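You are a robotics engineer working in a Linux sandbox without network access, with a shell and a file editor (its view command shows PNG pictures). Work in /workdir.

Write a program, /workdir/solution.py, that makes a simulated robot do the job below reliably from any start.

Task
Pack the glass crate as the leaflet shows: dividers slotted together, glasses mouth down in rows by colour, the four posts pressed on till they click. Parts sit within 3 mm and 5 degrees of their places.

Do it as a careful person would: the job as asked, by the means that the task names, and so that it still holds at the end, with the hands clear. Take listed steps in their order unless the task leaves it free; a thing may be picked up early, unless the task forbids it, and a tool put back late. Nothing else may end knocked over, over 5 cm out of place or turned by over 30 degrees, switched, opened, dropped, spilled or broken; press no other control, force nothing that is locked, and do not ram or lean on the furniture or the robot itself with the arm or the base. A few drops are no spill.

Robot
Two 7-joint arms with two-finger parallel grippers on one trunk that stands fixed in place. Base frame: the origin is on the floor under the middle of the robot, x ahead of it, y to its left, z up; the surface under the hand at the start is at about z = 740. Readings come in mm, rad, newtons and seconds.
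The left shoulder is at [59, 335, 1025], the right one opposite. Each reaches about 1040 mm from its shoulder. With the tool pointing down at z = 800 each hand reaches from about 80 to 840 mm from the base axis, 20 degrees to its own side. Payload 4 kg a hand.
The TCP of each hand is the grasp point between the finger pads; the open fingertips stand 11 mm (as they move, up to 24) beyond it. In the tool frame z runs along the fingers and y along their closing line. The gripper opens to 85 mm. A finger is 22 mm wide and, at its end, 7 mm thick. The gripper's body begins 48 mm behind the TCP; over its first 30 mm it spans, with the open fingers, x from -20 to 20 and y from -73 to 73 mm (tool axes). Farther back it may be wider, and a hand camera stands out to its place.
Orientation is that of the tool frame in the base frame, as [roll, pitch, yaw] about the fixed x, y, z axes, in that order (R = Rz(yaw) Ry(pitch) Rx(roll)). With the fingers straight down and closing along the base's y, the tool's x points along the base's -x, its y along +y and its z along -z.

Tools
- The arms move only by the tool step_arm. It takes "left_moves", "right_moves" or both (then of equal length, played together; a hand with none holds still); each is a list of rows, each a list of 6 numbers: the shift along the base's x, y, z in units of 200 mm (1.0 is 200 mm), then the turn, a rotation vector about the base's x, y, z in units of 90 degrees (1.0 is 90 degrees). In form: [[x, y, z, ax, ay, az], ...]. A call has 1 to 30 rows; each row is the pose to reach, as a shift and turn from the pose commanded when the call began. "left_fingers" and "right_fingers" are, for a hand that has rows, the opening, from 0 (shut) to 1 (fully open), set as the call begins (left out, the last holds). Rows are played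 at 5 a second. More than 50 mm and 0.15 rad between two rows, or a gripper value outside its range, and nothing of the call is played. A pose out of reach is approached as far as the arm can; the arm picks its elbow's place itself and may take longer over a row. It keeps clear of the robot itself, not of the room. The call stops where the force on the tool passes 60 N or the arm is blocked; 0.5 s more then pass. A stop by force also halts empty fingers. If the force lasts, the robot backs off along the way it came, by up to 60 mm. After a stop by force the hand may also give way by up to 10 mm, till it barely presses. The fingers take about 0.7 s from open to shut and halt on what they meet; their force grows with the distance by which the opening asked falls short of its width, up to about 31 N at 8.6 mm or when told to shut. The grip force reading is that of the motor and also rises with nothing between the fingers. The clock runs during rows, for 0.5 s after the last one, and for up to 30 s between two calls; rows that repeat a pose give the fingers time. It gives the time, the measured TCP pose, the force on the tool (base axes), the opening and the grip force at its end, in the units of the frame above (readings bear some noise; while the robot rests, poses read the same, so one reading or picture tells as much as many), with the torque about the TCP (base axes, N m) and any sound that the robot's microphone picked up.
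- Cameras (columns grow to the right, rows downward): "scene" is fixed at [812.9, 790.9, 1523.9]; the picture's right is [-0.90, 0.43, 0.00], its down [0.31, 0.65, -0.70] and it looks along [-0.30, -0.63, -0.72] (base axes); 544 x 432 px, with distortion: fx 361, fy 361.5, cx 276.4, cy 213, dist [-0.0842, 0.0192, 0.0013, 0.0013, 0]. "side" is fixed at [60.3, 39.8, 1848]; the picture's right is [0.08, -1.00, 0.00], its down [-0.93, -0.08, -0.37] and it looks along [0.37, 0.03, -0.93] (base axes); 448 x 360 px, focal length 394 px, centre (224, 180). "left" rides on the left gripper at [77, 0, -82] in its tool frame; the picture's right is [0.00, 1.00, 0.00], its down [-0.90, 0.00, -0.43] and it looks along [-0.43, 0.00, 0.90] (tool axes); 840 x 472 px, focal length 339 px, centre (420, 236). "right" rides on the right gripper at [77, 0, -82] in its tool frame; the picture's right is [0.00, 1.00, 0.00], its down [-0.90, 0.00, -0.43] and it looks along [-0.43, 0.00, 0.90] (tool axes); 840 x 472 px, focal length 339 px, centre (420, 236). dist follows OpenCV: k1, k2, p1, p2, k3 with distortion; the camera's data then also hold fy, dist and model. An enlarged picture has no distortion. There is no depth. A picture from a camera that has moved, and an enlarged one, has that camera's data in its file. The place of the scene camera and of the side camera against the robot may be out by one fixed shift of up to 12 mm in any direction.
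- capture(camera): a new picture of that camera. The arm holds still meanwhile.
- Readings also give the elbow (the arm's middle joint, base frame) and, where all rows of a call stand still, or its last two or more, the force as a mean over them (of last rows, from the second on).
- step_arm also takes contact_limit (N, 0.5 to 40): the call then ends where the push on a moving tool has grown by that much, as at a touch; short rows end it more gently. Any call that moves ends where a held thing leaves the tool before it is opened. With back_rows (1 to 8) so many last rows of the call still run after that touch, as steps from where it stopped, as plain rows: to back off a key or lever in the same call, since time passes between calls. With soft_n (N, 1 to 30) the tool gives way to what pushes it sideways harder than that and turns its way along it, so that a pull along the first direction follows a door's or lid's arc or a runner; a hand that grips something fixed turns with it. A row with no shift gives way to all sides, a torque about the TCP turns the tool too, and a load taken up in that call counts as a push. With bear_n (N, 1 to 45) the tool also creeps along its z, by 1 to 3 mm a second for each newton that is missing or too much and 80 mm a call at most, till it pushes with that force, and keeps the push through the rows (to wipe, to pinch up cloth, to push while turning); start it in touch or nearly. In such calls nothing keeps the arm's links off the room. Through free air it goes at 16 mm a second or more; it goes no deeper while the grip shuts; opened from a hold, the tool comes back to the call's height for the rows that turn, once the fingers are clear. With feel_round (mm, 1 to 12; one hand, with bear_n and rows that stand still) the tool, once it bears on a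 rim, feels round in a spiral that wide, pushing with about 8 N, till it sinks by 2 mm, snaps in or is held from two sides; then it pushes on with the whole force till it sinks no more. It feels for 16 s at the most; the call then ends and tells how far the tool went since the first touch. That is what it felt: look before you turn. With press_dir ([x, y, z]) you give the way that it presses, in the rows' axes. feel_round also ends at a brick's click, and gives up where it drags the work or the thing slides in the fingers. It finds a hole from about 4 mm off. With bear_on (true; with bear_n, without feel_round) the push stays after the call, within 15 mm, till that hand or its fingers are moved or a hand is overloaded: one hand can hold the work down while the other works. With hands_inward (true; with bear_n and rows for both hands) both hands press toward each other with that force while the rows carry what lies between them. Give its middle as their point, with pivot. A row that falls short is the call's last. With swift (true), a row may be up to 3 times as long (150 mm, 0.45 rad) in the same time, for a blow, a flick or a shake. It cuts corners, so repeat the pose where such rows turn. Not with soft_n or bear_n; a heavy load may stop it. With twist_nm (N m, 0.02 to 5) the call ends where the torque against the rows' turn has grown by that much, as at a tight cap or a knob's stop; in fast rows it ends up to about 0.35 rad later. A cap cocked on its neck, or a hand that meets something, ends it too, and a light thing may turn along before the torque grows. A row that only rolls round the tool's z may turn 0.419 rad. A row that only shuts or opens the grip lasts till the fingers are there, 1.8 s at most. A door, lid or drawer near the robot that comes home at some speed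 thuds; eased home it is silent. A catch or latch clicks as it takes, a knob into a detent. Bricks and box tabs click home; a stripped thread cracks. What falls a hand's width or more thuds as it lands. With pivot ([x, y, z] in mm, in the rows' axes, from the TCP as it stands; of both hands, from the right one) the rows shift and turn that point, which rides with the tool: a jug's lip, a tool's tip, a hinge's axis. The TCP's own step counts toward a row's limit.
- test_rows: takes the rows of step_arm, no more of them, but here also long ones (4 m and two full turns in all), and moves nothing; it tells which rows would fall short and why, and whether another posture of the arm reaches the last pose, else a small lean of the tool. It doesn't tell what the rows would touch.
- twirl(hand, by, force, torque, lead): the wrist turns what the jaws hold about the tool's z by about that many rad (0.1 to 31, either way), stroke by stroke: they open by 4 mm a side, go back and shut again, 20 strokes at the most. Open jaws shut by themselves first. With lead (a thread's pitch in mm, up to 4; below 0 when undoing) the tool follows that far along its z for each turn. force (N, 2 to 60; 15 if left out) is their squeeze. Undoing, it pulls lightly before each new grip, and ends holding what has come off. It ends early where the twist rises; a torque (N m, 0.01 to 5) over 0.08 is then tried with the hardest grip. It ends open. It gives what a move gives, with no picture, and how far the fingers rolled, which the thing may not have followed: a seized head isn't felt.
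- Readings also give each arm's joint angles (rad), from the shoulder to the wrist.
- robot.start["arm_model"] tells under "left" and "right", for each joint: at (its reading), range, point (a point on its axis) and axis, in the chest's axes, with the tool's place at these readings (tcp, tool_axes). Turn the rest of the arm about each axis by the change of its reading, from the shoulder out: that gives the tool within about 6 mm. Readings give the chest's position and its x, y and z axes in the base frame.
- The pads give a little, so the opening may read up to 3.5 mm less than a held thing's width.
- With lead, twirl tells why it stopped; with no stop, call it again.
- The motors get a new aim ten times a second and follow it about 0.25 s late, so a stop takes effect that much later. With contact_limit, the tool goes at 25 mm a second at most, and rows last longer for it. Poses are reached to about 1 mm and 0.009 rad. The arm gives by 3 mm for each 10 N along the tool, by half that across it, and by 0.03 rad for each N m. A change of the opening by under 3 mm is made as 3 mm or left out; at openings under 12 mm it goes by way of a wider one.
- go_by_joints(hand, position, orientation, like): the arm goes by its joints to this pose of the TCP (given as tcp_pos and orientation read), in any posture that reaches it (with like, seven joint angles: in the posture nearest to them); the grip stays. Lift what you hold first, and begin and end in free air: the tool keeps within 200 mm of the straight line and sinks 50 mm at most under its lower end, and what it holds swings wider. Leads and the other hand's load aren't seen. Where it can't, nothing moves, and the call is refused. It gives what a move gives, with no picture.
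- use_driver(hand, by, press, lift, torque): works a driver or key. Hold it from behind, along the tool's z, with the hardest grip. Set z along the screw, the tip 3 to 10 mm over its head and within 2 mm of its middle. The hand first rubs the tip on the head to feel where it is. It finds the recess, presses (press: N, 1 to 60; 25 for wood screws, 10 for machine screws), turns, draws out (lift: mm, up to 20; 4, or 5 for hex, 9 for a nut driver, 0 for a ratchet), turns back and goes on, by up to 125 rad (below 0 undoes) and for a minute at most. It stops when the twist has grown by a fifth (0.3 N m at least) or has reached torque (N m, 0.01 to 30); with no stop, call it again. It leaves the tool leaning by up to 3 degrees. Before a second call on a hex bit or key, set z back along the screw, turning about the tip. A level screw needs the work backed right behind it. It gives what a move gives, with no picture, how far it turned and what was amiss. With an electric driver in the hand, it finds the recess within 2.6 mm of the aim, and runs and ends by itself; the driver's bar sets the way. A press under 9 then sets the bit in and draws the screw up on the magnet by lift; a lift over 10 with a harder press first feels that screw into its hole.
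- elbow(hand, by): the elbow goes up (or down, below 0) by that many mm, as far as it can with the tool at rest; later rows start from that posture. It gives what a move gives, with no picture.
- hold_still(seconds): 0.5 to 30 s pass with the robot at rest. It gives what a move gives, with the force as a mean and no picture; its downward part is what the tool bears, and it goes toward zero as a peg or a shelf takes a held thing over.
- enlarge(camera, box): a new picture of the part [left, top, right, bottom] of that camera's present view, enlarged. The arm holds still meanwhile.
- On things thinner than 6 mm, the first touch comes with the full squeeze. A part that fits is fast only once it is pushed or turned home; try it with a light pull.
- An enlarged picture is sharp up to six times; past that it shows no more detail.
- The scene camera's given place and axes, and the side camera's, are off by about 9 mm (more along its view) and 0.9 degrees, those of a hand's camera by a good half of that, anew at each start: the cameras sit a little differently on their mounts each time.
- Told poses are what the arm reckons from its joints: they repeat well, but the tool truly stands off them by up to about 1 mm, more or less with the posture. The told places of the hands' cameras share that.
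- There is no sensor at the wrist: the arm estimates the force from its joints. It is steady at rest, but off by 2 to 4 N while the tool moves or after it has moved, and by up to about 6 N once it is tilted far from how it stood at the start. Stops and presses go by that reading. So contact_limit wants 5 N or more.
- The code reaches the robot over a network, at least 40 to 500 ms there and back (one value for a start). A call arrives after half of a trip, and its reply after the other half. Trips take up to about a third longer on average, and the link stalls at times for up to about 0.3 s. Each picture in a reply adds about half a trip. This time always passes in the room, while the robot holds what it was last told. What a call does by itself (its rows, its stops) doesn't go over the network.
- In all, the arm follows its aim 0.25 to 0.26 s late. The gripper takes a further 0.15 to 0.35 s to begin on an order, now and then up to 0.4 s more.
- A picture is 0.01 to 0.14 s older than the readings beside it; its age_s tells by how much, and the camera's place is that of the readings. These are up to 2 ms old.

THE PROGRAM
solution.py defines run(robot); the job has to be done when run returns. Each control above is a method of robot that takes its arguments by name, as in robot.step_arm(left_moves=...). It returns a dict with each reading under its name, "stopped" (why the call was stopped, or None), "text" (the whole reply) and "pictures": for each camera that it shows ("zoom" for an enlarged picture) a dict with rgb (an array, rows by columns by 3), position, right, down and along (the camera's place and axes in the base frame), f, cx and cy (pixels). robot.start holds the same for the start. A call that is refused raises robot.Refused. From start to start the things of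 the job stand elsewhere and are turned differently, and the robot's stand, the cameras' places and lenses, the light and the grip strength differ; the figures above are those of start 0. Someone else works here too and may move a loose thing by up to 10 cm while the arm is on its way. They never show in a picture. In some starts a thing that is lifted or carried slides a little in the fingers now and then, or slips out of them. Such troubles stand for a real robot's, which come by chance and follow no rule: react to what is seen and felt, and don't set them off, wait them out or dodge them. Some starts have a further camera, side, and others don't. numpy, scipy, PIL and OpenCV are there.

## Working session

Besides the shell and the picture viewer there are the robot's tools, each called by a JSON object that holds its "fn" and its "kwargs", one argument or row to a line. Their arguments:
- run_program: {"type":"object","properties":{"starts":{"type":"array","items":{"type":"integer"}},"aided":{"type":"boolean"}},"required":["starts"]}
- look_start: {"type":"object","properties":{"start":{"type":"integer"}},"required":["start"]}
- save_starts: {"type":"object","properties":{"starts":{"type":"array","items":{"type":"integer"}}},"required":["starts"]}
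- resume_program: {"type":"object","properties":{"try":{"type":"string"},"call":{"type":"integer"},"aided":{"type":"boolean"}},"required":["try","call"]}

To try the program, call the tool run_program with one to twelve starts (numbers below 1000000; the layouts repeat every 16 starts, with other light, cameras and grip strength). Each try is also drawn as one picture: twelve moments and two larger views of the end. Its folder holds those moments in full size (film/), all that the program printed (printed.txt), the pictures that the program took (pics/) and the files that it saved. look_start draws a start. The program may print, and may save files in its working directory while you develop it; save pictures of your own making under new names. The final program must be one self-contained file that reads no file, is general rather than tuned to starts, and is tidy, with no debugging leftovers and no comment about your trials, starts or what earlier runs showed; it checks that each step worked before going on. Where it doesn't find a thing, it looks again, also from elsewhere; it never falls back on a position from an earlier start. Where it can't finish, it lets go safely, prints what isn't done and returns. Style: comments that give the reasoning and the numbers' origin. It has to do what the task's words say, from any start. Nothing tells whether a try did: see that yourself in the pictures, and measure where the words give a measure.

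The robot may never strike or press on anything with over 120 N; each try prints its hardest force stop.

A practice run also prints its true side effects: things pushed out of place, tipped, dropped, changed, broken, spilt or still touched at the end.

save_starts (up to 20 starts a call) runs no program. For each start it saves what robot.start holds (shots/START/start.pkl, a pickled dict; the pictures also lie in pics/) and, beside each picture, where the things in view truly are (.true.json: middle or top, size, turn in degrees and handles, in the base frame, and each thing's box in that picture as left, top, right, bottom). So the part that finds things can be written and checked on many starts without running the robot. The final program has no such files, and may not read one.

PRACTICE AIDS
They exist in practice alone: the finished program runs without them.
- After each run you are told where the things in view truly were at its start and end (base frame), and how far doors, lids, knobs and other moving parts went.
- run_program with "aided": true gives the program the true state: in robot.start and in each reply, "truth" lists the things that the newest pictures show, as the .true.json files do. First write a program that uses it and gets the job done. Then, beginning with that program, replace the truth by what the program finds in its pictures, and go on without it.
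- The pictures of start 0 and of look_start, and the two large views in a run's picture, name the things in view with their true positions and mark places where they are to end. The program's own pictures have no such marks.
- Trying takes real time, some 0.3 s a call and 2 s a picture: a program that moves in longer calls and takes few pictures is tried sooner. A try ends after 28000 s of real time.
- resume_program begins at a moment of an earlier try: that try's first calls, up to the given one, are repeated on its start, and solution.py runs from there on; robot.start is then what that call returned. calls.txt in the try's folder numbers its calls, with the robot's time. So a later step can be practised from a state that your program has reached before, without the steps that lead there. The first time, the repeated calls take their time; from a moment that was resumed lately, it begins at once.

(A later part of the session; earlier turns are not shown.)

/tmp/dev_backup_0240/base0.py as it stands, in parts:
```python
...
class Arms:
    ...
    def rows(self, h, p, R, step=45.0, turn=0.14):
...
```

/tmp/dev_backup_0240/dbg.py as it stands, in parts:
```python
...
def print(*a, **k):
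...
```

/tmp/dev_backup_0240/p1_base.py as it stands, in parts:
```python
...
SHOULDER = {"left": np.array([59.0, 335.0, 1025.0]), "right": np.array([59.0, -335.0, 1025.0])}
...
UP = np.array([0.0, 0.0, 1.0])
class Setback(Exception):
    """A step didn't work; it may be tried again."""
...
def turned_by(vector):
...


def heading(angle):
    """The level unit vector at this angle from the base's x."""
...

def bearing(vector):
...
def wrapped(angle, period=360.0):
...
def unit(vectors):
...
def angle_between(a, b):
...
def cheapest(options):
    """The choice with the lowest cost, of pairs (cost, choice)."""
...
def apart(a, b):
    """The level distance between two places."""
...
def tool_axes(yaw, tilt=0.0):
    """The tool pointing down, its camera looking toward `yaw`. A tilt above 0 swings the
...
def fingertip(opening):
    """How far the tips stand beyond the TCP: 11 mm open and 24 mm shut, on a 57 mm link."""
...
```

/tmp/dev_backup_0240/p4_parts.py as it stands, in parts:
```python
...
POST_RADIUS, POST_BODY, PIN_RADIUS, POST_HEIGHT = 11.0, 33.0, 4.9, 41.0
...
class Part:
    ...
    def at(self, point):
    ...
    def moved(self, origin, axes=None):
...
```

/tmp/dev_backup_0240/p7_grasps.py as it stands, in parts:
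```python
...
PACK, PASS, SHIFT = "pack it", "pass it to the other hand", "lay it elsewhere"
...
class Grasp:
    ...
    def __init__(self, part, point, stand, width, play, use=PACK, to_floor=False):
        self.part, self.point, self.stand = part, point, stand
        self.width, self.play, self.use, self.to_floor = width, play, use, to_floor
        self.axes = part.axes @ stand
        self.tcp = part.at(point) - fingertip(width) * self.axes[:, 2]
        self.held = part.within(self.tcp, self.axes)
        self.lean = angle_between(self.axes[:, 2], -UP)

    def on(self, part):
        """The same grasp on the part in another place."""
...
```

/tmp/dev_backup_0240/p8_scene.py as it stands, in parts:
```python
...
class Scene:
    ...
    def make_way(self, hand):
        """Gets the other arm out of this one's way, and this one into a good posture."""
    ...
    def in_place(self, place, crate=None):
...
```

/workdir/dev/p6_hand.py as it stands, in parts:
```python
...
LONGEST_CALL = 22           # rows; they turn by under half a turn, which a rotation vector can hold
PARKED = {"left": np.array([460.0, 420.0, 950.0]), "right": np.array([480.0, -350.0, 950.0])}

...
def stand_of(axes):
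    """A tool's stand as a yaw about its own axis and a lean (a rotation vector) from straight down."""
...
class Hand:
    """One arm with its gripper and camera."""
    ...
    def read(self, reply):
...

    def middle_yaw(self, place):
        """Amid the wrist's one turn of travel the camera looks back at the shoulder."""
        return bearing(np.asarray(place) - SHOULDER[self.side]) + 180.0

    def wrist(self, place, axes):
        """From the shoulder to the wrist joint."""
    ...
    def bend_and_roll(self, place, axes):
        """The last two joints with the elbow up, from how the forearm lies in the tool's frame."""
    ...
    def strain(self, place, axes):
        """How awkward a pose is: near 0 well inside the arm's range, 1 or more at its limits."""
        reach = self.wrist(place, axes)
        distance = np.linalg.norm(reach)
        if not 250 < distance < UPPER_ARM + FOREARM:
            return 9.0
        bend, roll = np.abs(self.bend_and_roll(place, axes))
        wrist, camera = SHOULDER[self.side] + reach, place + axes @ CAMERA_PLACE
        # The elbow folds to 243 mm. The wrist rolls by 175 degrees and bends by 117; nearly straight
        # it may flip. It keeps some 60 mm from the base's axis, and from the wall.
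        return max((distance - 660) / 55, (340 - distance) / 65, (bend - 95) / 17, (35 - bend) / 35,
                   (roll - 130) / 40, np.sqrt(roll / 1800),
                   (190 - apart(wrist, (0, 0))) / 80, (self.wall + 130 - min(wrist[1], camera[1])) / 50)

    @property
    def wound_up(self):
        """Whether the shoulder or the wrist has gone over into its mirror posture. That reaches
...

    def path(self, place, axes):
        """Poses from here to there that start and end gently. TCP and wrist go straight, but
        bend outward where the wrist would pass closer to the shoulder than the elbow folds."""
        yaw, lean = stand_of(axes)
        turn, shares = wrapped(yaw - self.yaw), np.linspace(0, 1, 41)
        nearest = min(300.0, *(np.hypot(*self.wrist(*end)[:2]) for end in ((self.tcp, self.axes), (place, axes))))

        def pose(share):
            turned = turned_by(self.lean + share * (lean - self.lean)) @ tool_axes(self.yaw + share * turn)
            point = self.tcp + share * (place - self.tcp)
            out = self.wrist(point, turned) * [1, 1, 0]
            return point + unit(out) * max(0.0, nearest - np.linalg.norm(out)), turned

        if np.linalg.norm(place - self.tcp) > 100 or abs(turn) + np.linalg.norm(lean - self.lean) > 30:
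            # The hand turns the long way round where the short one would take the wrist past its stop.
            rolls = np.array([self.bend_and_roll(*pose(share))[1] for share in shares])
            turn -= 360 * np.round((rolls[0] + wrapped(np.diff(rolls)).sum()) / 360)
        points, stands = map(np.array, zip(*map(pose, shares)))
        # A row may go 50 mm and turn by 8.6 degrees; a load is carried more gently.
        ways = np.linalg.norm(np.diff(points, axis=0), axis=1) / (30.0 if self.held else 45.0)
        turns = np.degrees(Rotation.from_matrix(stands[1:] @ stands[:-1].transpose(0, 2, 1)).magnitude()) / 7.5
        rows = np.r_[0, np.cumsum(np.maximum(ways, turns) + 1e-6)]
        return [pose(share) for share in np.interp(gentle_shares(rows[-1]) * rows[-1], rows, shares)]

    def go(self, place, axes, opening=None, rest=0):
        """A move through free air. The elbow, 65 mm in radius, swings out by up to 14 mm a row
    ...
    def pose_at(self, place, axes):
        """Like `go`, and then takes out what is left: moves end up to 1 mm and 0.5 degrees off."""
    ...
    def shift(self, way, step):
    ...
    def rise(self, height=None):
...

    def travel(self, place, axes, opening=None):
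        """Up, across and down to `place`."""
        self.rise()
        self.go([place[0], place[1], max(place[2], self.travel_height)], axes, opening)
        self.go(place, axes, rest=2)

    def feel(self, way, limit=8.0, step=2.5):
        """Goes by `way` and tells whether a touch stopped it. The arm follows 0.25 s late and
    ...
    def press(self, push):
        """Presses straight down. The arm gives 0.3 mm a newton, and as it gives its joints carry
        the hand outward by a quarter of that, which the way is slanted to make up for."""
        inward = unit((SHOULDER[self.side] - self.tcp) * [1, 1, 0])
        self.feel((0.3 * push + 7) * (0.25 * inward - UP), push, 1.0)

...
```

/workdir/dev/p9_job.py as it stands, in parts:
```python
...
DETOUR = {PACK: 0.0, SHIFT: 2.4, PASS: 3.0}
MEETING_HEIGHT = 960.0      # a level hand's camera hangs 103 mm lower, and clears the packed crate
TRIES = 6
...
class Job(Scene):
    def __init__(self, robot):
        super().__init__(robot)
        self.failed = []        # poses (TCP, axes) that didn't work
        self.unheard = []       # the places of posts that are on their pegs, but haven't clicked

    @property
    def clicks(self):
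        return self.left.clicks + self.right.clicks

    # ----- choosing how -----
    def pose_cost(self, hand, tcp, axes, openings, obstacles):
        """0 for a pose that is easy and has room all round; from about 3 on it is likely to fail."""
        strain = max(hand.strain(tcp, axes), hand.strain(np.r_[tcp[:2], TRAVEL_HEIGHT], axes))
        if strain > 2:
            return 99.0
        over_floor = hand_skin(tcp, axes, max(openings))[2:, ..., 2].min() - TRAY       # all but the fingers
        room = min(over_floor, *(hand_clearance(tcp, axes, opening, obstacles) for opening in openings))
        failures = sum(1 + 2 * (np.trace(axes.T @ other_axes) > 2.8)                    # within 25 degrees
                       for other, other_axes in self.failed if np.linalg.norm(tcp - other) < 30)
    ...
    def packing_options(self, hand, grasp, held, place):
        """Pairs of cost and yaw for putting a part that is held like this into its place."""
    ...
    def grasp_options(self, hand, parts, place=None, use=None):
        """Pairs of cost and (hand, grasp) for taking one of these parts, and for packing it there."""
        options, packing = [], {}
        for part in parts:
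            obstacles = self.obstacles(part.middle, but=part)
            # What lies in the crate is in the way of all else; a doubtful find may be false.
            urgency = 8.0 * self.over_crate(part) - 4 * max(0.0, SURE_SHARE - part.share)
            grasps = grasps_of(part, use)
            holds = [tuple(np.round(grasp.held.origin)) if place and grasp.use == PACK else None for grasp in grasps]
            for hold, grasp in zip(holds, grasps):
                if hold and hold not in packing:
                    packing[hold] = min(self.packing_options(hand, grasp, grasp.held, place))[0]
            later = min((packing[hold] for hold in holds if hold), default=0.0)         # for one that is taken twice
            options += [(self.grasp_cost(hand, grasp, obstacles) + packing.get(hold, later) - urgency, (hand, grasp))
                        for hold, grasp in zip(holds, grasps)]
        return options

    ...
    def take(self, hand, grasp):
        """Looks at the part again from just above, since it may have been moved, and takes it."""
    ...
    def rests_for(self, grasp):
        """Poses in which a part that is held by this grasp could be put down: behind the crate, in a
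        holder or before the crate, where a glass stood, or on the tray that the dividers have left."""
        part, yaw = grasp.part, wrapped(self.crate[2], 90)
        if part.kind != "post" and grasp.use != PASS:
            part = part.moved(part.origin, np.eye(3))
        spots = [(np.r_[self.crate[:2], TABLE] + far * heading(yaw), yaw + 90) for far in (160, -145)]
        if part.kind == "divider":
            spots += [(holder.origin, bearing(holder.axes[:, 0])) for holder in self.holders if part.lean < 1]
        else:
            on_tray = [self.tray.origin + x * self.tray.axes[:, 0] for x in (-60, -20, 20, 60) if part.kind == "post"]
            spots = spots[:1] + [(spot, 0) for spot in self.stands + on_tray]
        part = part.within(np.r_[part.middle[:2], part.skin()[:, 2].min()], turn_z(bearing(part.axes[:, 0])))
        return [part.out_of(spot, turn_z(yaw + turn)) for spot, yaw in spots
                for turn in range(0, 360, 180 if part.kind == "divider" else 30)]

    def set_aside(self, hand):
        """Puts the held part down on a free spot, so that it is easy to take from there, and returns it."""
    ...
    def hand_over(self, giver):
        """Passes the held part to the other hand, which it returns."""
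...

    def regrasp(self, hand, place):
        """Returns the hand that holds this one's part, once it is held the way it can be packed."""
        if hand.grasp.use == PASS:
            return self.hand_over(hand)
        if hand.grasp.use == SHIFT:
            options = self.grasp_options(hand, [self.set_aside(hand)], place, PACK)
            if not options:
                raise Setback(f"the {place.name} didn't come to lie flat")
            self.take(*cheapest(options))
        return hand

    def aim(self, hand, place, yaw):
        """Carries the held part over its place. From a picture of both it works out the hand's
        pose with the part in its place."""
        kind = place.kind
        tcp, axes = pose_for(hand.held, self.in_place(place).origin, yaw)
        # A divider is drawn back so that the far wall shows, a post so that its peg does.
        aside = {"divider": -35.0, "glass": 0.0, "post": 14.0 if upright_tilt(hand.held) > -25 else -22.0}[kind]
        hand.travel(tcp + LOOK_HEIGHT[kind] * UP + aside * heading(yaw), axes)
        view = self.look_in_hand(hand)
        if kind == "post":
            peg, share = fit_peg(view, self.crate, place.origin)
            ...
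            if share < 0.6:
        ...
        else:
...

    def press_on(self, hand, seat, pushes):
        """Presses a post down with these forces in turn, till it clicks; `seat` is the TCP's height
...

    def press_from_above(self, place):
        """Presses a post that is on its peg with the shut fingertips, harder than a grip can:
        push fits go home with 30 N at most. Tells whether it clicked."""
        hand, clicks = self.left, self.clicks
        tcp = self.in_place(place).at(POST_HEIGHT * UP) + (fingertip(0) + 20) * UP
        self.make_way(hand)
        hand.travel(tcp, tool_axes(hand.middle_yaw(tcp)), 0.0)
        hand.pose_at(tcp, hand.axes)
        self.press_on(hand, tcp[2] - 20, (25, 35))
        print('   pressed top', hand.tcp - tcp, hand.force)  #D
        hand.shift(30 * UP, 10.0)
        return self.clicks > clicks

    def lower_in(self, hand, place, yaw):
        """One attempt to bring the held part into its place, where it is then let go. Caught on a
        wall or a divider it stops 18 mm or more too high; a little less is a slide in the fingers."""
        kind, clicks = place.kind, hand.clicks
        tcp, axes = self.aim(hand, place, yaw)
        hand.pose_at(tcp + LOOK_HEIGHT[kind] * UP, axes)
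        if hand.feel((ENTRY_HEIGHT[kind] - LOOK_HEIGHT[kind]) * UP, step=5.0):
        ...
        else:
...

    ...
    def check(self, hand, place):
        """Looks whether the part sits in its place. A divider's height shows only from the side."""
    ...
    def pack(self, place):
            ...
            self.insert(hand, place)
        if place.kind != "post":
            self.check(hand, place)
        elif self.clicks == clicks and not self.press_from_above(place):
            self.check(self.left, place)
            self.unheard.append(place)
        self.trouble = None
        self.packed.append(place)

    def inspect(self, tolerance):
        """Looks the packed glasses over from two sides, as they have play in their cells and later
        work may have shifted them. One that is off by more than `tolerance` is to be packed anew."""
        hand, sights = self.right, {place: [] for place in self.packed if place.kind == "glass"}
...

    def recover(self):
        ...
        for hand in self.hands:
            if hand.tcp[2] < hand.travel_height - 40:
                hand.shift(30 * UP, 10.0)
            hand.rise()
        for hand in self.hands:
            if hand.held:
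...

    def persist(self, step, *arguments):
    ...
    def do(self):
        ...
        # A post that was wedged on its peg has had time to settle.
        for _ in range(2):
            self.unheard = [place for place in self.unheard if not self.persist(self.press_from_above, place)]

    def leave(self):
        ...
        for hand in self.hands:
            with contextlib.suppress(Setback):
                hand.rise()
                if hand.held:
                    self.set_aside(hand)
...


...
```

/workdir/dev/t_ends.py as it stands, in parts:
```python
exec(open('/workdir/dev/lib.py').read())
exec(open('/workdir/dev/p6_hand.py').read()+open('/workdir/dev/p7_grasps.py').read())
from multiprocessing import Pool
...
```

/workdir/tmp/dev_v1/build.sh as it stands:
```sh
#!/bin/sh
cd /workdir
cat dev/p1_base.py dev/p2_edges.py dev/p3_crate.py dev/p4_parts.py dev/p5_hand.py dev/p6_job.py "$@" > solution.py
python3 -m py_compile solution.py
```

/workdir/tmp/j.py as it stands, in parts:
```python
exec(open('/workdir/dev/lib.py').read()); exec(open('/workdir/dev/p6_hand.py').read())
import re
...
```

```bash
cd /workdir; python3 dev/t_plan.py > tmp/plan_old.txt; python3 - <<'E'
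p='dev/p6_hand.py'; s=open(p).read()
old=s[s.index('        # The elbow folds to 243 mm.'):s.index('    @property\n    def wound_up')]
new='''        # The elbow folds to 243 mm. The wrist rolls by 175 degrees and bends by 117; nearly straight
        # it may flip. It keeps some 60 mm from the base's axis and the wall, and 160 from the other shoulder.
        return max((distance - 660) / 55, (340 - distance) / 65, (bend - 95) / 17, (35 - bend) / 35,
                   (roll - 130) / 40, np.sqrt(roll / 1800),
                   (190 - apart(wrist, (0, 0))) / 80, (self.wall + 130 - min(wrist[1], camera[1])) / 50,
                   (290 - apart(wrist, SHOULDER[self.side] * [1, -1, 1])) / 80)

'''
s=s.replace(old,new)
old=s[s.index('    def path(self, place, axes):'):s.index('        points, stands = map(np.array')]
new='''    def route(self, place, axes, righted=False):
        """The pose as a function of the share of the way from here to there. The TCP goes straight,
        but bends outward where the wrist would pass closer to the shoulder than the elbow folds.
        A righted tool loses its lean halfway."""
        yaw, lean = stand_of(axes)
        turn = wrapped(yaw - self.yaw)
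        nearest = min(300.0, *(np.hypot(*self.wrist(*end)[:2]) for end in ((self.tcp, self.axes), (place, axes))))

        def pose(share):
            leaning = (self.lean + share * (lean - self.lean)) * (1 - righted * np.sin(np.pi * share))
            turned = turned_by(leaning) @ tool_axes(self.yaw + share * turn)
            point = self.tcp + share * (place - self.tcp)
            out = self.wrist(point, turned) * [1, 1, 0]
            return point + unit(out) * max(0.0, nearest - np.linalg.norm(out)), turned

        if np.linalg.norm(place - self.tcp) > 100 or abs(turn) + np.linalg.norm(lean - self.lean) > 30:
            # The hand turns the long way round where the short one would take the wrist past its stop.
            rolls = np.array([self.bend_and_roll(*pose(share))[1] for share in SHARES])
            turn -= 360 * np.round((rolls[0] + wrapped(np.diff(rolls)).sum()) / 360)
        return pose

    def path(self, place, axes):
        """Poses from here to there that start and end gently. On a long way the tool is righted
        if that keeps the wrist bent by 25 degrees, so that it can't flip."""
        routes = [self.route(place, axes, righted) for righted in (False, True) if not righted or apart(place, self.tcp) > 100]
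        pose = next((route for route in routes if min(self.bend_and_roll(*route(share))[0] for share in SHARES) > 25), routes[0])
'''
s=s.replace(old,new).replace("zip(*map(pose, shares)))","zip(*map(pose, SHARES)))").replace("* rows[-1], rows, shares)]","* rows[-1], rows, SHARES)]")
s=s.replace('''PARKED = {"left"''','''SHARES = np.linspace(0, 1, 41)      # of a way, at which it is checked
PARKED = {"left"''')
s=s.replace('''    def travel(self, place''','''    def back_off(self):
        """Goes up, slowly at first. Where the robot's own body or the arm's length bars that way,
        it gives up half of its lean or draws in a little, whichever strains it less."""
        try:
            if self.tcp[2] < self.travel_height - 40:
                self.shift(30 * UP, 10.0)
            self.rise()
        except OutOfReach:
            poses = [(self.tcp + 30 * UP, turned_by(self.lean / 2) @ tool_axes(self.yaw)),
                     (self.tcp + 30 * (UP + self.inward), self.axes)]
            self.go(*min(poses, key=lambda pose: self.strain(*pose)))
            self.rise()

    def travel(self, place''')
s=s.replace('''        inward = unit((SHOULDER[self.side] - self.tcp) * [1, 1, 0])
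        self.feel((0.3 * push + 7) * (0.25 * inward - UP), push, 1.0)''','''        self.feel((0.3 * push + 7) * (0.25 * self.inward - UP), push, 1.0)''')
s=s.replace('''    def middle_yaw(self''','''    @property
    def inward(self):
        """The level direction from the TCP to the shoulder."""
        return heading(bearing(SHOULDER[self.side] - self.tcp))

    def middle_yaw(self''')
open(p,'w').write(s)

p='dev/p9_job.py'; s=open(p).read()
s=s.replace('''            if hand.tcp[2] < hand.travel_height - 40:
                hand.shift(30 * UP, 10.0)
            hand.rise()
''','''            hand.back_off()
''')
s=s.replace('''            with contextlib.suppress(Setback):
                hand.rise()
                if hand.held:''','''            with contextlib.suppress(Setback):
                hand.back_off()
                if hand.held:''')
old=s[s.index('    def press_from_above(self'):s.index('    def lower_in(self')]
new='''    def press_from_above(self, place):
        """Presses a post that is on its peg with the shut fingertips, harder than a grip can:
        push fits go home with 30 N at most. Far out the tool has to lean, and presses with the
        tips' lower edge. Returns the hand."""
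        top, options = self.in_place(place).at(POST_HEIGHT * UP), []
        for hand, (tilt, edge) in itertools.product(self.hands, ((0, 0), (-15, -9), (-30, -9))):
            axes = tool_axes(hand.middle_yaw(top), tilt)
            seat = top - axes @ (edge, 0, fingertip(0))
            options.append((self.pose_cost(hand, seat, axes, [0], np.zeros((0, 3))) - tilt / 20, (hand, seat, axes)))
        hand, seat, axes = cheapest(options)
        self.make_way(hand)
        hand.travel(seat + 20 * UP, axes, 0.0)
        hand.pose_at(seat + 20 * UP, axes)
        self.press_on(hand, seat[2], (25, 35))
        print('   pressed top', hand.side, np.linalg.norm(hand.lean).round(), hand.tcp - seat, hand.force)  #D
        hand.shift(30 * UP, 10.0)
        return hand

'''
s=s.replace(old,new)
old=s[s.index('        if place.kind != "post":\n            self.check(hand, place)'):s.index('    def inspect(self')]
new='''        if place.kind != "post":
            self.check(hand, place)
        elif self.clicks == clicks:
            hand = self.press_from_above(place)
            if self.clicks == clicks:
                self.check(hand, place)
                self.unheard.append(place)
        self.trouble = None
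        self.packed.append(place)

'''
s=s.replace(old,new)
s=s.replace('''        for _ in range(2):
            self.unheard = [place for place in self.unheard if not self.persist(self.press_from_above, place)]
''','''        for place in 2 * self.unheard:
            clicks = self.clicks
            if place in self.unheard:
                self.persist(self.press_from_above, place)
            if self.clicks > clicks:
                self.unheard.remove(place)
''')
open(p,'w').write(s)
E
python3 tmp/b.py | tail -12; python3 dev/t_plan.py > tmp/plan_new.txt; diff tmp/plan_old.txt tmp/plan_new.txt
```

```text
start (39.676242355137035, np.float64(37.895778401902))
[499. 407. 900.] yaw -27 lean 44 [39. 40.] 324
[523. 372. 900.] yaw -4 lean 42 [30. 60.] 318
[544. 330. 900.] yaw 19 lean 41 [21. 76.] 320
[552. 285. 900.] yaw 42 lean 40 [13. 77.] 321
[546. 245. 900.] yaw 65 lean 39 [11. 54.] 322
[557. 205. 900.] yaw 88 lean 39 [15. 38.] 350
[569. 165. 900.] yaw 111 lean 39 [23. 42.] 386
[581. 124. 900.] yaw 134 lean 40 [31. 55.] 428
[593.  84. 900.] yaw 157 lean 42 [40. 71.] 475
[604.  44. 900.] yaw 179 lean 43 [49. 88.] 524
[616.   3. 900.] yaw -158 lean 45 [ 58. 105.] 576
1,4c1,4
< 0 | lp 1.5 b54 r17>0.5 b67 r141 | lp 4.2 b44 r11>3.1 b72 r159 | lp 3.1 b43 r13>0.4 b85 r124 | ll 4.8 b79 r1>1.2 b65 r145
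< 1 | lp 2.5 b64 r5>1.5 b71 r150 | lp 1.7 b67 r14>0.8 b51 r144 | lp 2.3 b60 r6>0.4 b77 r133 | ll 4.8 b68 r3>8.1 b89 r111
< 2 | lp 1.4 b78 r5>0.5 b82 r141 | lp 2.6 b68 r26>1.5 b68 r150 | lp 3.3 b39 r17>0.4 b75 r121 | ll 4.1 b82 r14>0.5 b81 r129
< 3 | lp 2.6 b57 r22>1.6 b74 r150 | ll 3.7 b81 r15>0.4 b80 r132 | ll 4.4 b81 r14>0.5 b91 r136 | ll 3.7 b80 r15>2.0 b72 r119
---
> 0 | lp 1.5 b54 r17>0.5 b66 r141 | lp 4.2 b44 r11>3.1 b72 r159 | lp 3.1 b43 r13>0.4 b85 r124 | ll 4.8 b79 r1>1.2 b65 r145
> 1 | lp 2.6 b64 r5>1.6 b71 r150 | lp 1.7 b67 r14>0.8 b51 r144 | lp 2.7 b71 r5>0.4 b62 r128 | ll 4.8 b68 r3>8.1 b89 r111
> 2 | lp 1.5 b68 r26>0.5 b80 r140 | lp 2.7 b78 r5>1.8 b81 r152 | lp 3.3 b39 r17>0.4 b75 r121 | ll 4.1 b82 r14>0.5 b81 r129
> 3 | lp 2.6 b57 r22>1.6 b74 r150 | ll 3.7 b81 r15>0.4 b80 r132 | ll 4.5 b81 r14>2.3 b54 r154 | ll 3.7 b80 r15>2.0 b72 r119
6,7c6,7
< 5 | lp 1.6 b27 r142>0.6 b34 r140 | lp 3.8 b44 r4>0.8 b68 r144 | ll 4.8 b76 r6>1.9 b82 r153 | ll 7.2 b77 r6>2.0 b94 r134
< 6 | lp 2.1 b27 r149>0.3 b28 r97 | lp 1.4 b61 r16>0.5 b57 r139 | lp 1.3 b61 r10>0.5 b84 r136 | ll 4.3 b75 r3>2.0 b78 r119
---
> 5 | lp 1.6 b27 r142>0.6 b34 r140 | lp 3.8 b44 r4>0.8 b68 r144 | ll 5.1 b76 r6>4.6 b103 r156 | ll 7.2 b77 r6>2.0 b94 r134
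> 6 | lp 2.1 b27 r149>0.3 b28 r97 | lp 1.4 b61 r16>0.5 b57 r139 | lp 1.4 b72 r9>0.5 b65 r133 | ll 4.3 b75 r3>4.3 b78 r119
9,15c9,15
< 8 | lp 1.5 b50 r23>0.5 b71 r140 | lp 1.3 b70 r19>0.4 b70 r123 | lp 1.4 b32 r23>0.4 b78 r128 | ll 4.2 b80 r29>11.7 b81 r97
< 9 | lp 1.0 b22 r126>0.0 b38 r3 | lp 1.4 b72 r6>0.6 b58 r141 | ll 3.6 b79 r2>0.5 b85 r139 | ll 4.3 b79 r2>2.0 b67 r122
< 10 | lp 1.5 b29 r139>0.6 b34 r138 | ll 4.1 b76 r3>1.5 b74 r150 | ll 4.7 b75 r3>1.8 b84 r152 | ll 5.6 b75 r3>2.1 b67 r141
< 11 | lp 1.2 b21 r131>0.1 b32 r16 | lp 1.4 b47 r23>0.5 b76 r138 | lp 2.4 b62 r12>1.4 b84 r149 | ll 5.2 b78 r6>2.1 b58 r138
< 13 | lp 1.8 b82 r10>1.0 b89 r146 | lp 2.9 b37 r16>2.0 b82 r153 | ll 3.6 b78 r21>2.1 b53 r135 | ll 4.3 b78 r21>3.1 b49 r149
< 14 | lp 2.9 b52 r16>1.9 b71 r152 | lp 2.4 b60 r15>0.7 b61 r143 | ll 3.8 b78 r4>0.4 b84 r135 | ll 4.9 b78 r4>3.2 b79 r116
< 3.0730357142857145
---
> 8 | lp 1.5 b50 r23>0.5 b71 r140 | lp 1.3 b70 r19>0.4 b70 r123 | lp 1.5 b43 r8>0.4 b83 r122 | ll 4.2 b80 r29>11.7 b81 r97
> 9 | lp 1.0 b22 r126>0.0 b38 r3 | lp 1.4 b72 r6>0.6 b58 r141 | ll 3.7 b79 r2>3.6 b53 r160 | ll 4.3 b79 r2>2.0 b67 r122
> 10 | lp 1.5 b29 r139>0.6 b34 r138 | ll 4.1 b76 r3>1.5 b74 r150 | ll 4.9 b75 r3>3.8 b64 r159 | ll 5.6 b75 r3>2.1 b67 r141
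> 11 | lp 1.2 b21 r131>0.1 b32 r16 | lp 1.4 b47 r23>0.5 b76 r138 | lp 2.4 b62 r12>1.5 b95 r150 | ll 5.2 b78 r6>2.1 b58 r138
> 13 | lp 2.3 b45 r7>0.9 b81 r144 | lp 2.9 b84 r10>2.0 b82 r153 | ll 3.6 b78 r21>2.1 b53 r135 | ll 4.3 b78 r21>3.1 b49 r149
> 14 | lp 2.9 b52 r16>1.9 b71 r152 | lp 2.4 b60 r15>0.7 b61 r143 | ll 3.8 b78 r4>4.3 b51 r159 | ll 4.9 b78 r4>3.2 b79 r116
> 3.1094642857142856
```

```bash
cd /workdir; cat > tmp/b.py <<'E'
exec(open('/workdir/dev/lib.py').read())
import glob; exec("".join(open(f).read() for f in sorted(glob.glob("/workdir/dev/p[1-9]_*.py"))))
h=Hand.__new__(Hand); h.side='left'; h.held=1; h.wall=-1e4
for a,ya,ta,b,yb,tb in [((497,412,900),-30,44,(620,-10,900),210,-46),((520,380,900),-30,44,(694,-37,900),205,-46)]:
    h.tcp=np.array(a,float); h.axes=tool_axes(ya,ta); h.yaw,h.lean=stand_of(h.axes)
    for r in (0,1):
        R=h.route(np.array(b,float),tool_axes(yb,tb),r)
        print([ (int(h.bend_and_roll(*R(s))[0]),int(np.linalg.norm(h.wrist(*R(s))))) for s in SHARES[::4]])
E
python3 tmp/b.py
```

```text
[(39, 327), (30, 317), (21, 319), (13, 320), (11, 323), (16, 353), (24, 391), (32, 436), (41, 486), (51, 538), (61, 593)]
[(39, 327), (23, 359), (30, 415), (44, 473), (54, 519), (59, 549), (59, 563), (55, 564), (50, 562), (51, 567), (61, 593)]
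[(36, 329), (28, 320), (19, 323), (12, 338), (9, 364), (14, 399), (22, 440), (30, 486), (39, 536), (49, 588), (59, 642)]
[(36, 329), (21, 376), (32, 444), (47, 511), (59, 564), (66, 601), (67, 619), (63, 624), (56, 622), (53, 624), (59, 642)]
```

```bash
cd /workdir; python3 - <<'E'
p='dev/p6_hand.py'; s=open(p).read()
old=s[s.index('        """Poses from here to there that start and end gently. On a long'):s.index('        points, stands = map(np.array')]
new='''        """Poses from here to there that start and end gently. A wrist that comes within 25 degrees
        of straight may flip, so on a long way the tool is righted where that helps."""
        routes = pose, righted = self.route(place, axes), self.route(place, axes, righted=True)
        bend, righted_bend = (min(self.bend_and_roll(*route(share))[0] for share in SHARES) for route in routes)
        if apart(place, self.tcp) > 100 and bend < 25 and righted_bend > max(18, bend):
            pose = righted
'''
s=s.replace(old,new)
open(p,'w').write(s)

p='dev/p9_job.py'; s=open(p).read()
s=s.replace('''        if part.kind != "post" and grasp.use != PASS:
            part = part.moved(part.origin, np.eye(3))
''','''        if grasp.use == PACK or grasp.use == SHIFT and part.kind == "divider":
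            part = part.moved(part.origin, np.eye(3))
''')
old=s[s.index('    def regrasp(self'):s.index('    def aim(self')]
new='''    def take_anew(self, hand, place):
        options = self.grasp_options(hand, [self.set_aside(hand)], place, PACK)
        if not options:
            raise Setback(f"the {place.name} didn't come to rest so that it can be packed")
        self.take(*cheapest(options))

    def regrasp(self, hand, place):
        """Returns the hand that holds this one's part, once it is held the way it can be packed."""
        if hand.grasp.use == PASS:
            return self.hand_over(hand)
        if hand.grasp.use == SHIFT:
            self.take_anew(hand, place)
        if hand.grasp.lying_post and min(self.packing_options(hand, hand.grasp, hand.held, place))[0] > STANDING_UP:
            self.take_anew(hand, place)
        return hand

'''
s=s.replace(old,new)
s=s.replace('''                    packing[hold] = min(self.packing_options(hand, grasp, grasp.held, place))[0]
''','''                    packing[hold] = min(self.packing_options(hand, grasp, grasp.held, place))[0]
                    if grasp.lying_post:
                        packing[hold] = min(packing[hold], STANDING_UP)
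''')
s=s.replace('''MEETING_HEIGHT =''','''# A post that was taken lying has to be packed with the tool leaning by 46 degrees. Where that
# would cost more than this, it is stood up and taken again from above.
STANDING_UP = 1.5
MEETING_HEIGHT =''')
open(p,'w').write(s)
p='dev/p7_grasps.py'; s=open(p).read()
s=s.replace('''        self.lean = angle_between(self.axes[:, 2], -UP)
''','''        self.lean = angle_between(self.axes[:, 2], -UP)
        self.lying_post = part.kind == "post" and part.lean >= 30
''')
open(p,'w').write(s)
E
grep -n "class Part" -A75 dev/p4_parts.py; python3 dev/t_plan.py
```

```text
100:class Part:
101-    """A divider, glass or post: what it is, and its origin and axes in some frame."""
102-
103-    def __init__(self, kind, colour, origin, axes):
104-        self.kind, self.colour = kind, colour
105-        self.origin, self.axes = np.array(origin, float), axes
106-        self.share = 0.0
107-
108-    def at(self, point):
109-        return self.origin + np.asarray(point, float) @ self.axes.T
110-
111-    def moved(self, origin, axes=None):
112-        return Part(self.kind, self.colour, origin, self.axes if axes is None else axes)
113-
114-    @property
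115-    def name(self):
116-        return f"{self.colour} {self.kind}"
117-
118-    @property
119-    def middle(self):
120-        return self.at(UP * {"divider": DIVIDER_HEIGHT, "glass": GLASS_HEIGHT, "post": POST_BODY}[self.kind] / 2)
121-
122-    @property
123-    def lean(self):
124-        return angle_between(self.axes[:, 2], UP)
125-
126-    def edges(self, view, shape=None):
127-        shape = shape or {"divider": divider_shape, "glass": glass_shape, "post": post_shape}[self.kind]
128-        return placed(shape((view.eye - self.origin) @ self.axes), self.axes, self.origin)
129-
130-    def skin(self):
131-        """Points of its surface, some 6 mm apart, to keep a hand clear of."""
132-        if self.kind == "divider":
133-            return self.at(box_corners(np.linspace(-94, 94, 32), (-2, 2), np.linspace(0, DIVIDER_HEIGHT, 5)))
134-        if self.kind == "glass":
135-            rings = [(h, np.interp(h, (0, GLASS_RIM_AT), (GLASS_MOUTH, GLASS_BASE))) for h in (0, 22, 44, 55, 66)] + [(66, 11)]
136-        else:
137-            rings = [(h, POST_RADIUS) for h in (0, 8, 16, 24, 32)] + [(0, 5), (41, PIN_RADIUS)]
138-        return self.at(np.concatenate([arc(h * UP, r, np.arange(0, 360, 20))[:, 0] for h, r in rings]))
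139-
140-    def within(self, origin, axes):
141-        """The same part, told in the frame that has this origin and these axes."""
142-        return self.moved((self.origin - origin) @ axes, axes.T @ self.axes)
143-
144-    def out_of(self, origin, axes):
145-        return self.moved(origin + axes @ self.origin, axes @ self.axes)
146-
147-    def sought(self, view, shifts, turns, frame=np.eye(3), shape=None, channel="lab"):
148-        """The best of these shifts and turns, for a start too far off for `fitted`."""
149-        best = (-1.0, self)
150-        for turn in turns:
151-            turned = self.nudged(np.r_[0, 0, 0, turn], frame)
152-            edges = turned.edges(view, shape)
153-            scores = view.score_shifts(unsigned(edges) if channel == "lab" else edges, channel, shifts @ frame.T)
154-            if scores.max() > best[0]:
155-                best = (scores.max(), turned.moved(turned.origin + frame @ shifts[scores.argmax()]))
156-        return best[1]
157-
158-    def nudged(self, numbers, frame):
159-        """Shifted, and turned about its middle, by six numbers in the axes of `frame`."""
160-        turn = turned_by(frame @ numbers[3:])
161-        return self.moved(self.middle + frame @ numbers[:3] + turn @ (self.origin - self.middle), turn @ self.axes)
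162-
163-    def fitted(self, views, spread, frame=np.eye(3), shape=None, reaches=(4, 3, 2, 2)):
164-        """The part moved onto the pictures' edges; its `share` tells how well it lies on them."""
165-        numbers, share = fit_edges(views, lambda x, view: unsigned(self.nudged(x, frame).edges(view, shape)),
166-                                   np.zeros(6), spread, reaches=reaches)
167-        part = self.nudged(numbers, frame)
168-        part.share = share
169-        return part
170-
171-
172-def lying_axes(angle):
173-    """Of a post on its side, with its pin toward this angle."""
174-    return turn_z(angle) @ turn_y(90.0)
175-
0 | lp 1.5 b54 r17>0.5 b66 r141 | lp 2.4 b39 r14>3.5 b77 r160 | lp 3.1 b43 r13>0.4 b85 r124 | ll 4.8 b79 r1>1.2 b65 r145
1 | lp 2.3 b54 r5>2.4 b79 r153 | lp 1.7 b67 r14>0.8 b51 r144 | lp 2.7 b71 r5>0.4 b62 r128 | ll 4.8 b68 r3>8.1 b89 r111
2 | lp 1.5 b68 r26>0.5 b80 r140 | lp 2.3 b72 r5>2.0 b86 r153 | lp 3.3 b39 r17>0.4 b75 r121 | ll 4.1 b82 r14>0.5 b81 r129
3 | lp 2.4 b49 r28>2.1 b82 r153 | ll 3.7 b81 r15>0.4 b80 r132 | ll 4.5 b81 r14>2.3 b54 r154 | ll 3.7 b80 r15>2.0 b72 r119
4 | lp 0.3 b30 r27>0.0 b47 r6 | lp 2.3 b74 r10>3.1 b80 r159 | lp 1.4 b41 r29>0.4 b84 r123 | ll 4.1 b82 r19>0.5 b81 r138
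5 | lp 1.6 b27 r142>0.6 b34 r140 | lp 3.8 b44 r4>0.8 b68 r144 | ll 4.9 b76 r6>4.6 b103 r156 | ll 7.2 b77 r6>2.0 b94 r134
6 | lp 2.1 b27 r149>0.3 b28 r97 | lp 1.4 b61 r16>0.5 b57 r139 | lp 1.4 b72 r9>0.5 b65 r133 | ll 4.3 b75 r3>4.3 b78 r119
7 | lp 2.6 b90 r5>0.4 b54 r131 | ll 3.5 b78 r30>2.0 b58 r119 | ll 4.2 b78 r30>1.7 b69 r151 | lp 3.4 b43 r28>0.5 b87 r136
8 | lp 1.5 b50 r23>0.5 b71 r140 | lp 1.3 b70 r19>0.4 b70 r123 | lp 1.5 b43 r8>0.4 b83 r122 | ll 4.2 b80 r29>11.7 b81 r97
9 | lp 1.0 b22 r126>0.0 b38 r3 | lp 1.4 b72 r6>0.6 b58 r141 | ll 3.7 b79 r2>3.6 b53 r160 | ll 4.3 b79 r2>2.0 b67 r122
10 | lp 1.5 b29 r139>0.6 b34 r138 | ll 4.1 b76 r3>1.5 b74 r150 | ll 4.9 b75 r3>3.8 b64 r159 | ll 5.6 b75 r3>2.1 b67 r141
11 | lp 1.2 b21 r131>0.1 b32 r16 | lp 1.4 b47 r23>0.5 b76 r138 | lp 2.4 b62 r12>1.5 b95 r150 | ll 5.2 b78 r6>2.1 b58 r138
13 | lp 2.3 b45 r7>0.9 b81 r144 | lp 2.3 b82 r10>2.5 b72 r155 | ll 3.6 b78 r21>2.1 b53 r135 | ll 4.3 b78 r21>3.1 b49 r149
14 | lp 2.4 b47 r19>2.3 b75 r154 | lp 2.4 b60 r15>0.7 b61 r143 | ll 3.8 b78 r4>4.3 b51 r159 | ll 4.9 b78 r4>3.2 b79 r116
3.0142857142857147
```

```bash
cd /workdir; ls; ls dev; wc -l dev/p*.py; cat dev/build.sh; ls runs | tail -20
```

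```text
__pycache__
dev
pics
runs
shots
solution.py
start0
summ.py
tmp
base0.py
base1.py
build.sh
dbg.py
exp1.py
exp2.py
exp3.py
exp4.py
exp5.py
exp6.py
exp7.py
exp8.py
exp9.py
fing.py
geo1.py
geo2.py
handshape.py
lg.sh
lib.py
mkfall.py
mock.py
mont.py
p1_base.py
p2_edges.py
p3_crate.py
p4_parts.py
p5_strays.py
p6_hand.py
p7_grasps.py
p8_scene.py
p9_job.py
room.py
show.py
slips.py
t_bundle.py
t_col.py
t_cr.py
t_elbow.py
t_ends.py
t_err.py
t_fall.py
t_find.py
t_fing.py
t_g.py
t_g2.py
t_lab.py
t_meas.py
t_meas2.py
t_mount.py
t_oor.py
t_p2.py
t_p3.py
t_plan.py
t_stray.py
t_tray.py
vis0.py
    85 dev/p1_base.py
   196 dev/p2_edges.py
   168 dev/p3_crate.py
   376 dev/p4_parts.py
   185 dev/p5_strays.py
   360 dev/p6_hand.py
   185 dev/p7_grasps.py
   266 dev/p8_scene.py
   509 dev/p9_job.py
  2330 total
#!/bin/sh
# build.sh dev [extra]: with debug lines; build.sh: final
cd /workdir
if [ "$1" = dev ]; then shift; cat dev/p[1-9]_*.py dev/dbg.py "$@" > solution.py
else cat dev/p[1-9]_*.py | grep -v '#D$' > solution.py; fi
python3 -m py_compile solution.py
017_start47
017_start48
017_start49
017_start50
017_start51
017_start52
017_start53
018_start45
019_start45
020_start45
021_start54
021_start55
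021_start56
021_start57
021_start58
021_start59
021_start60
021_start61
021_start62
021_start63
```

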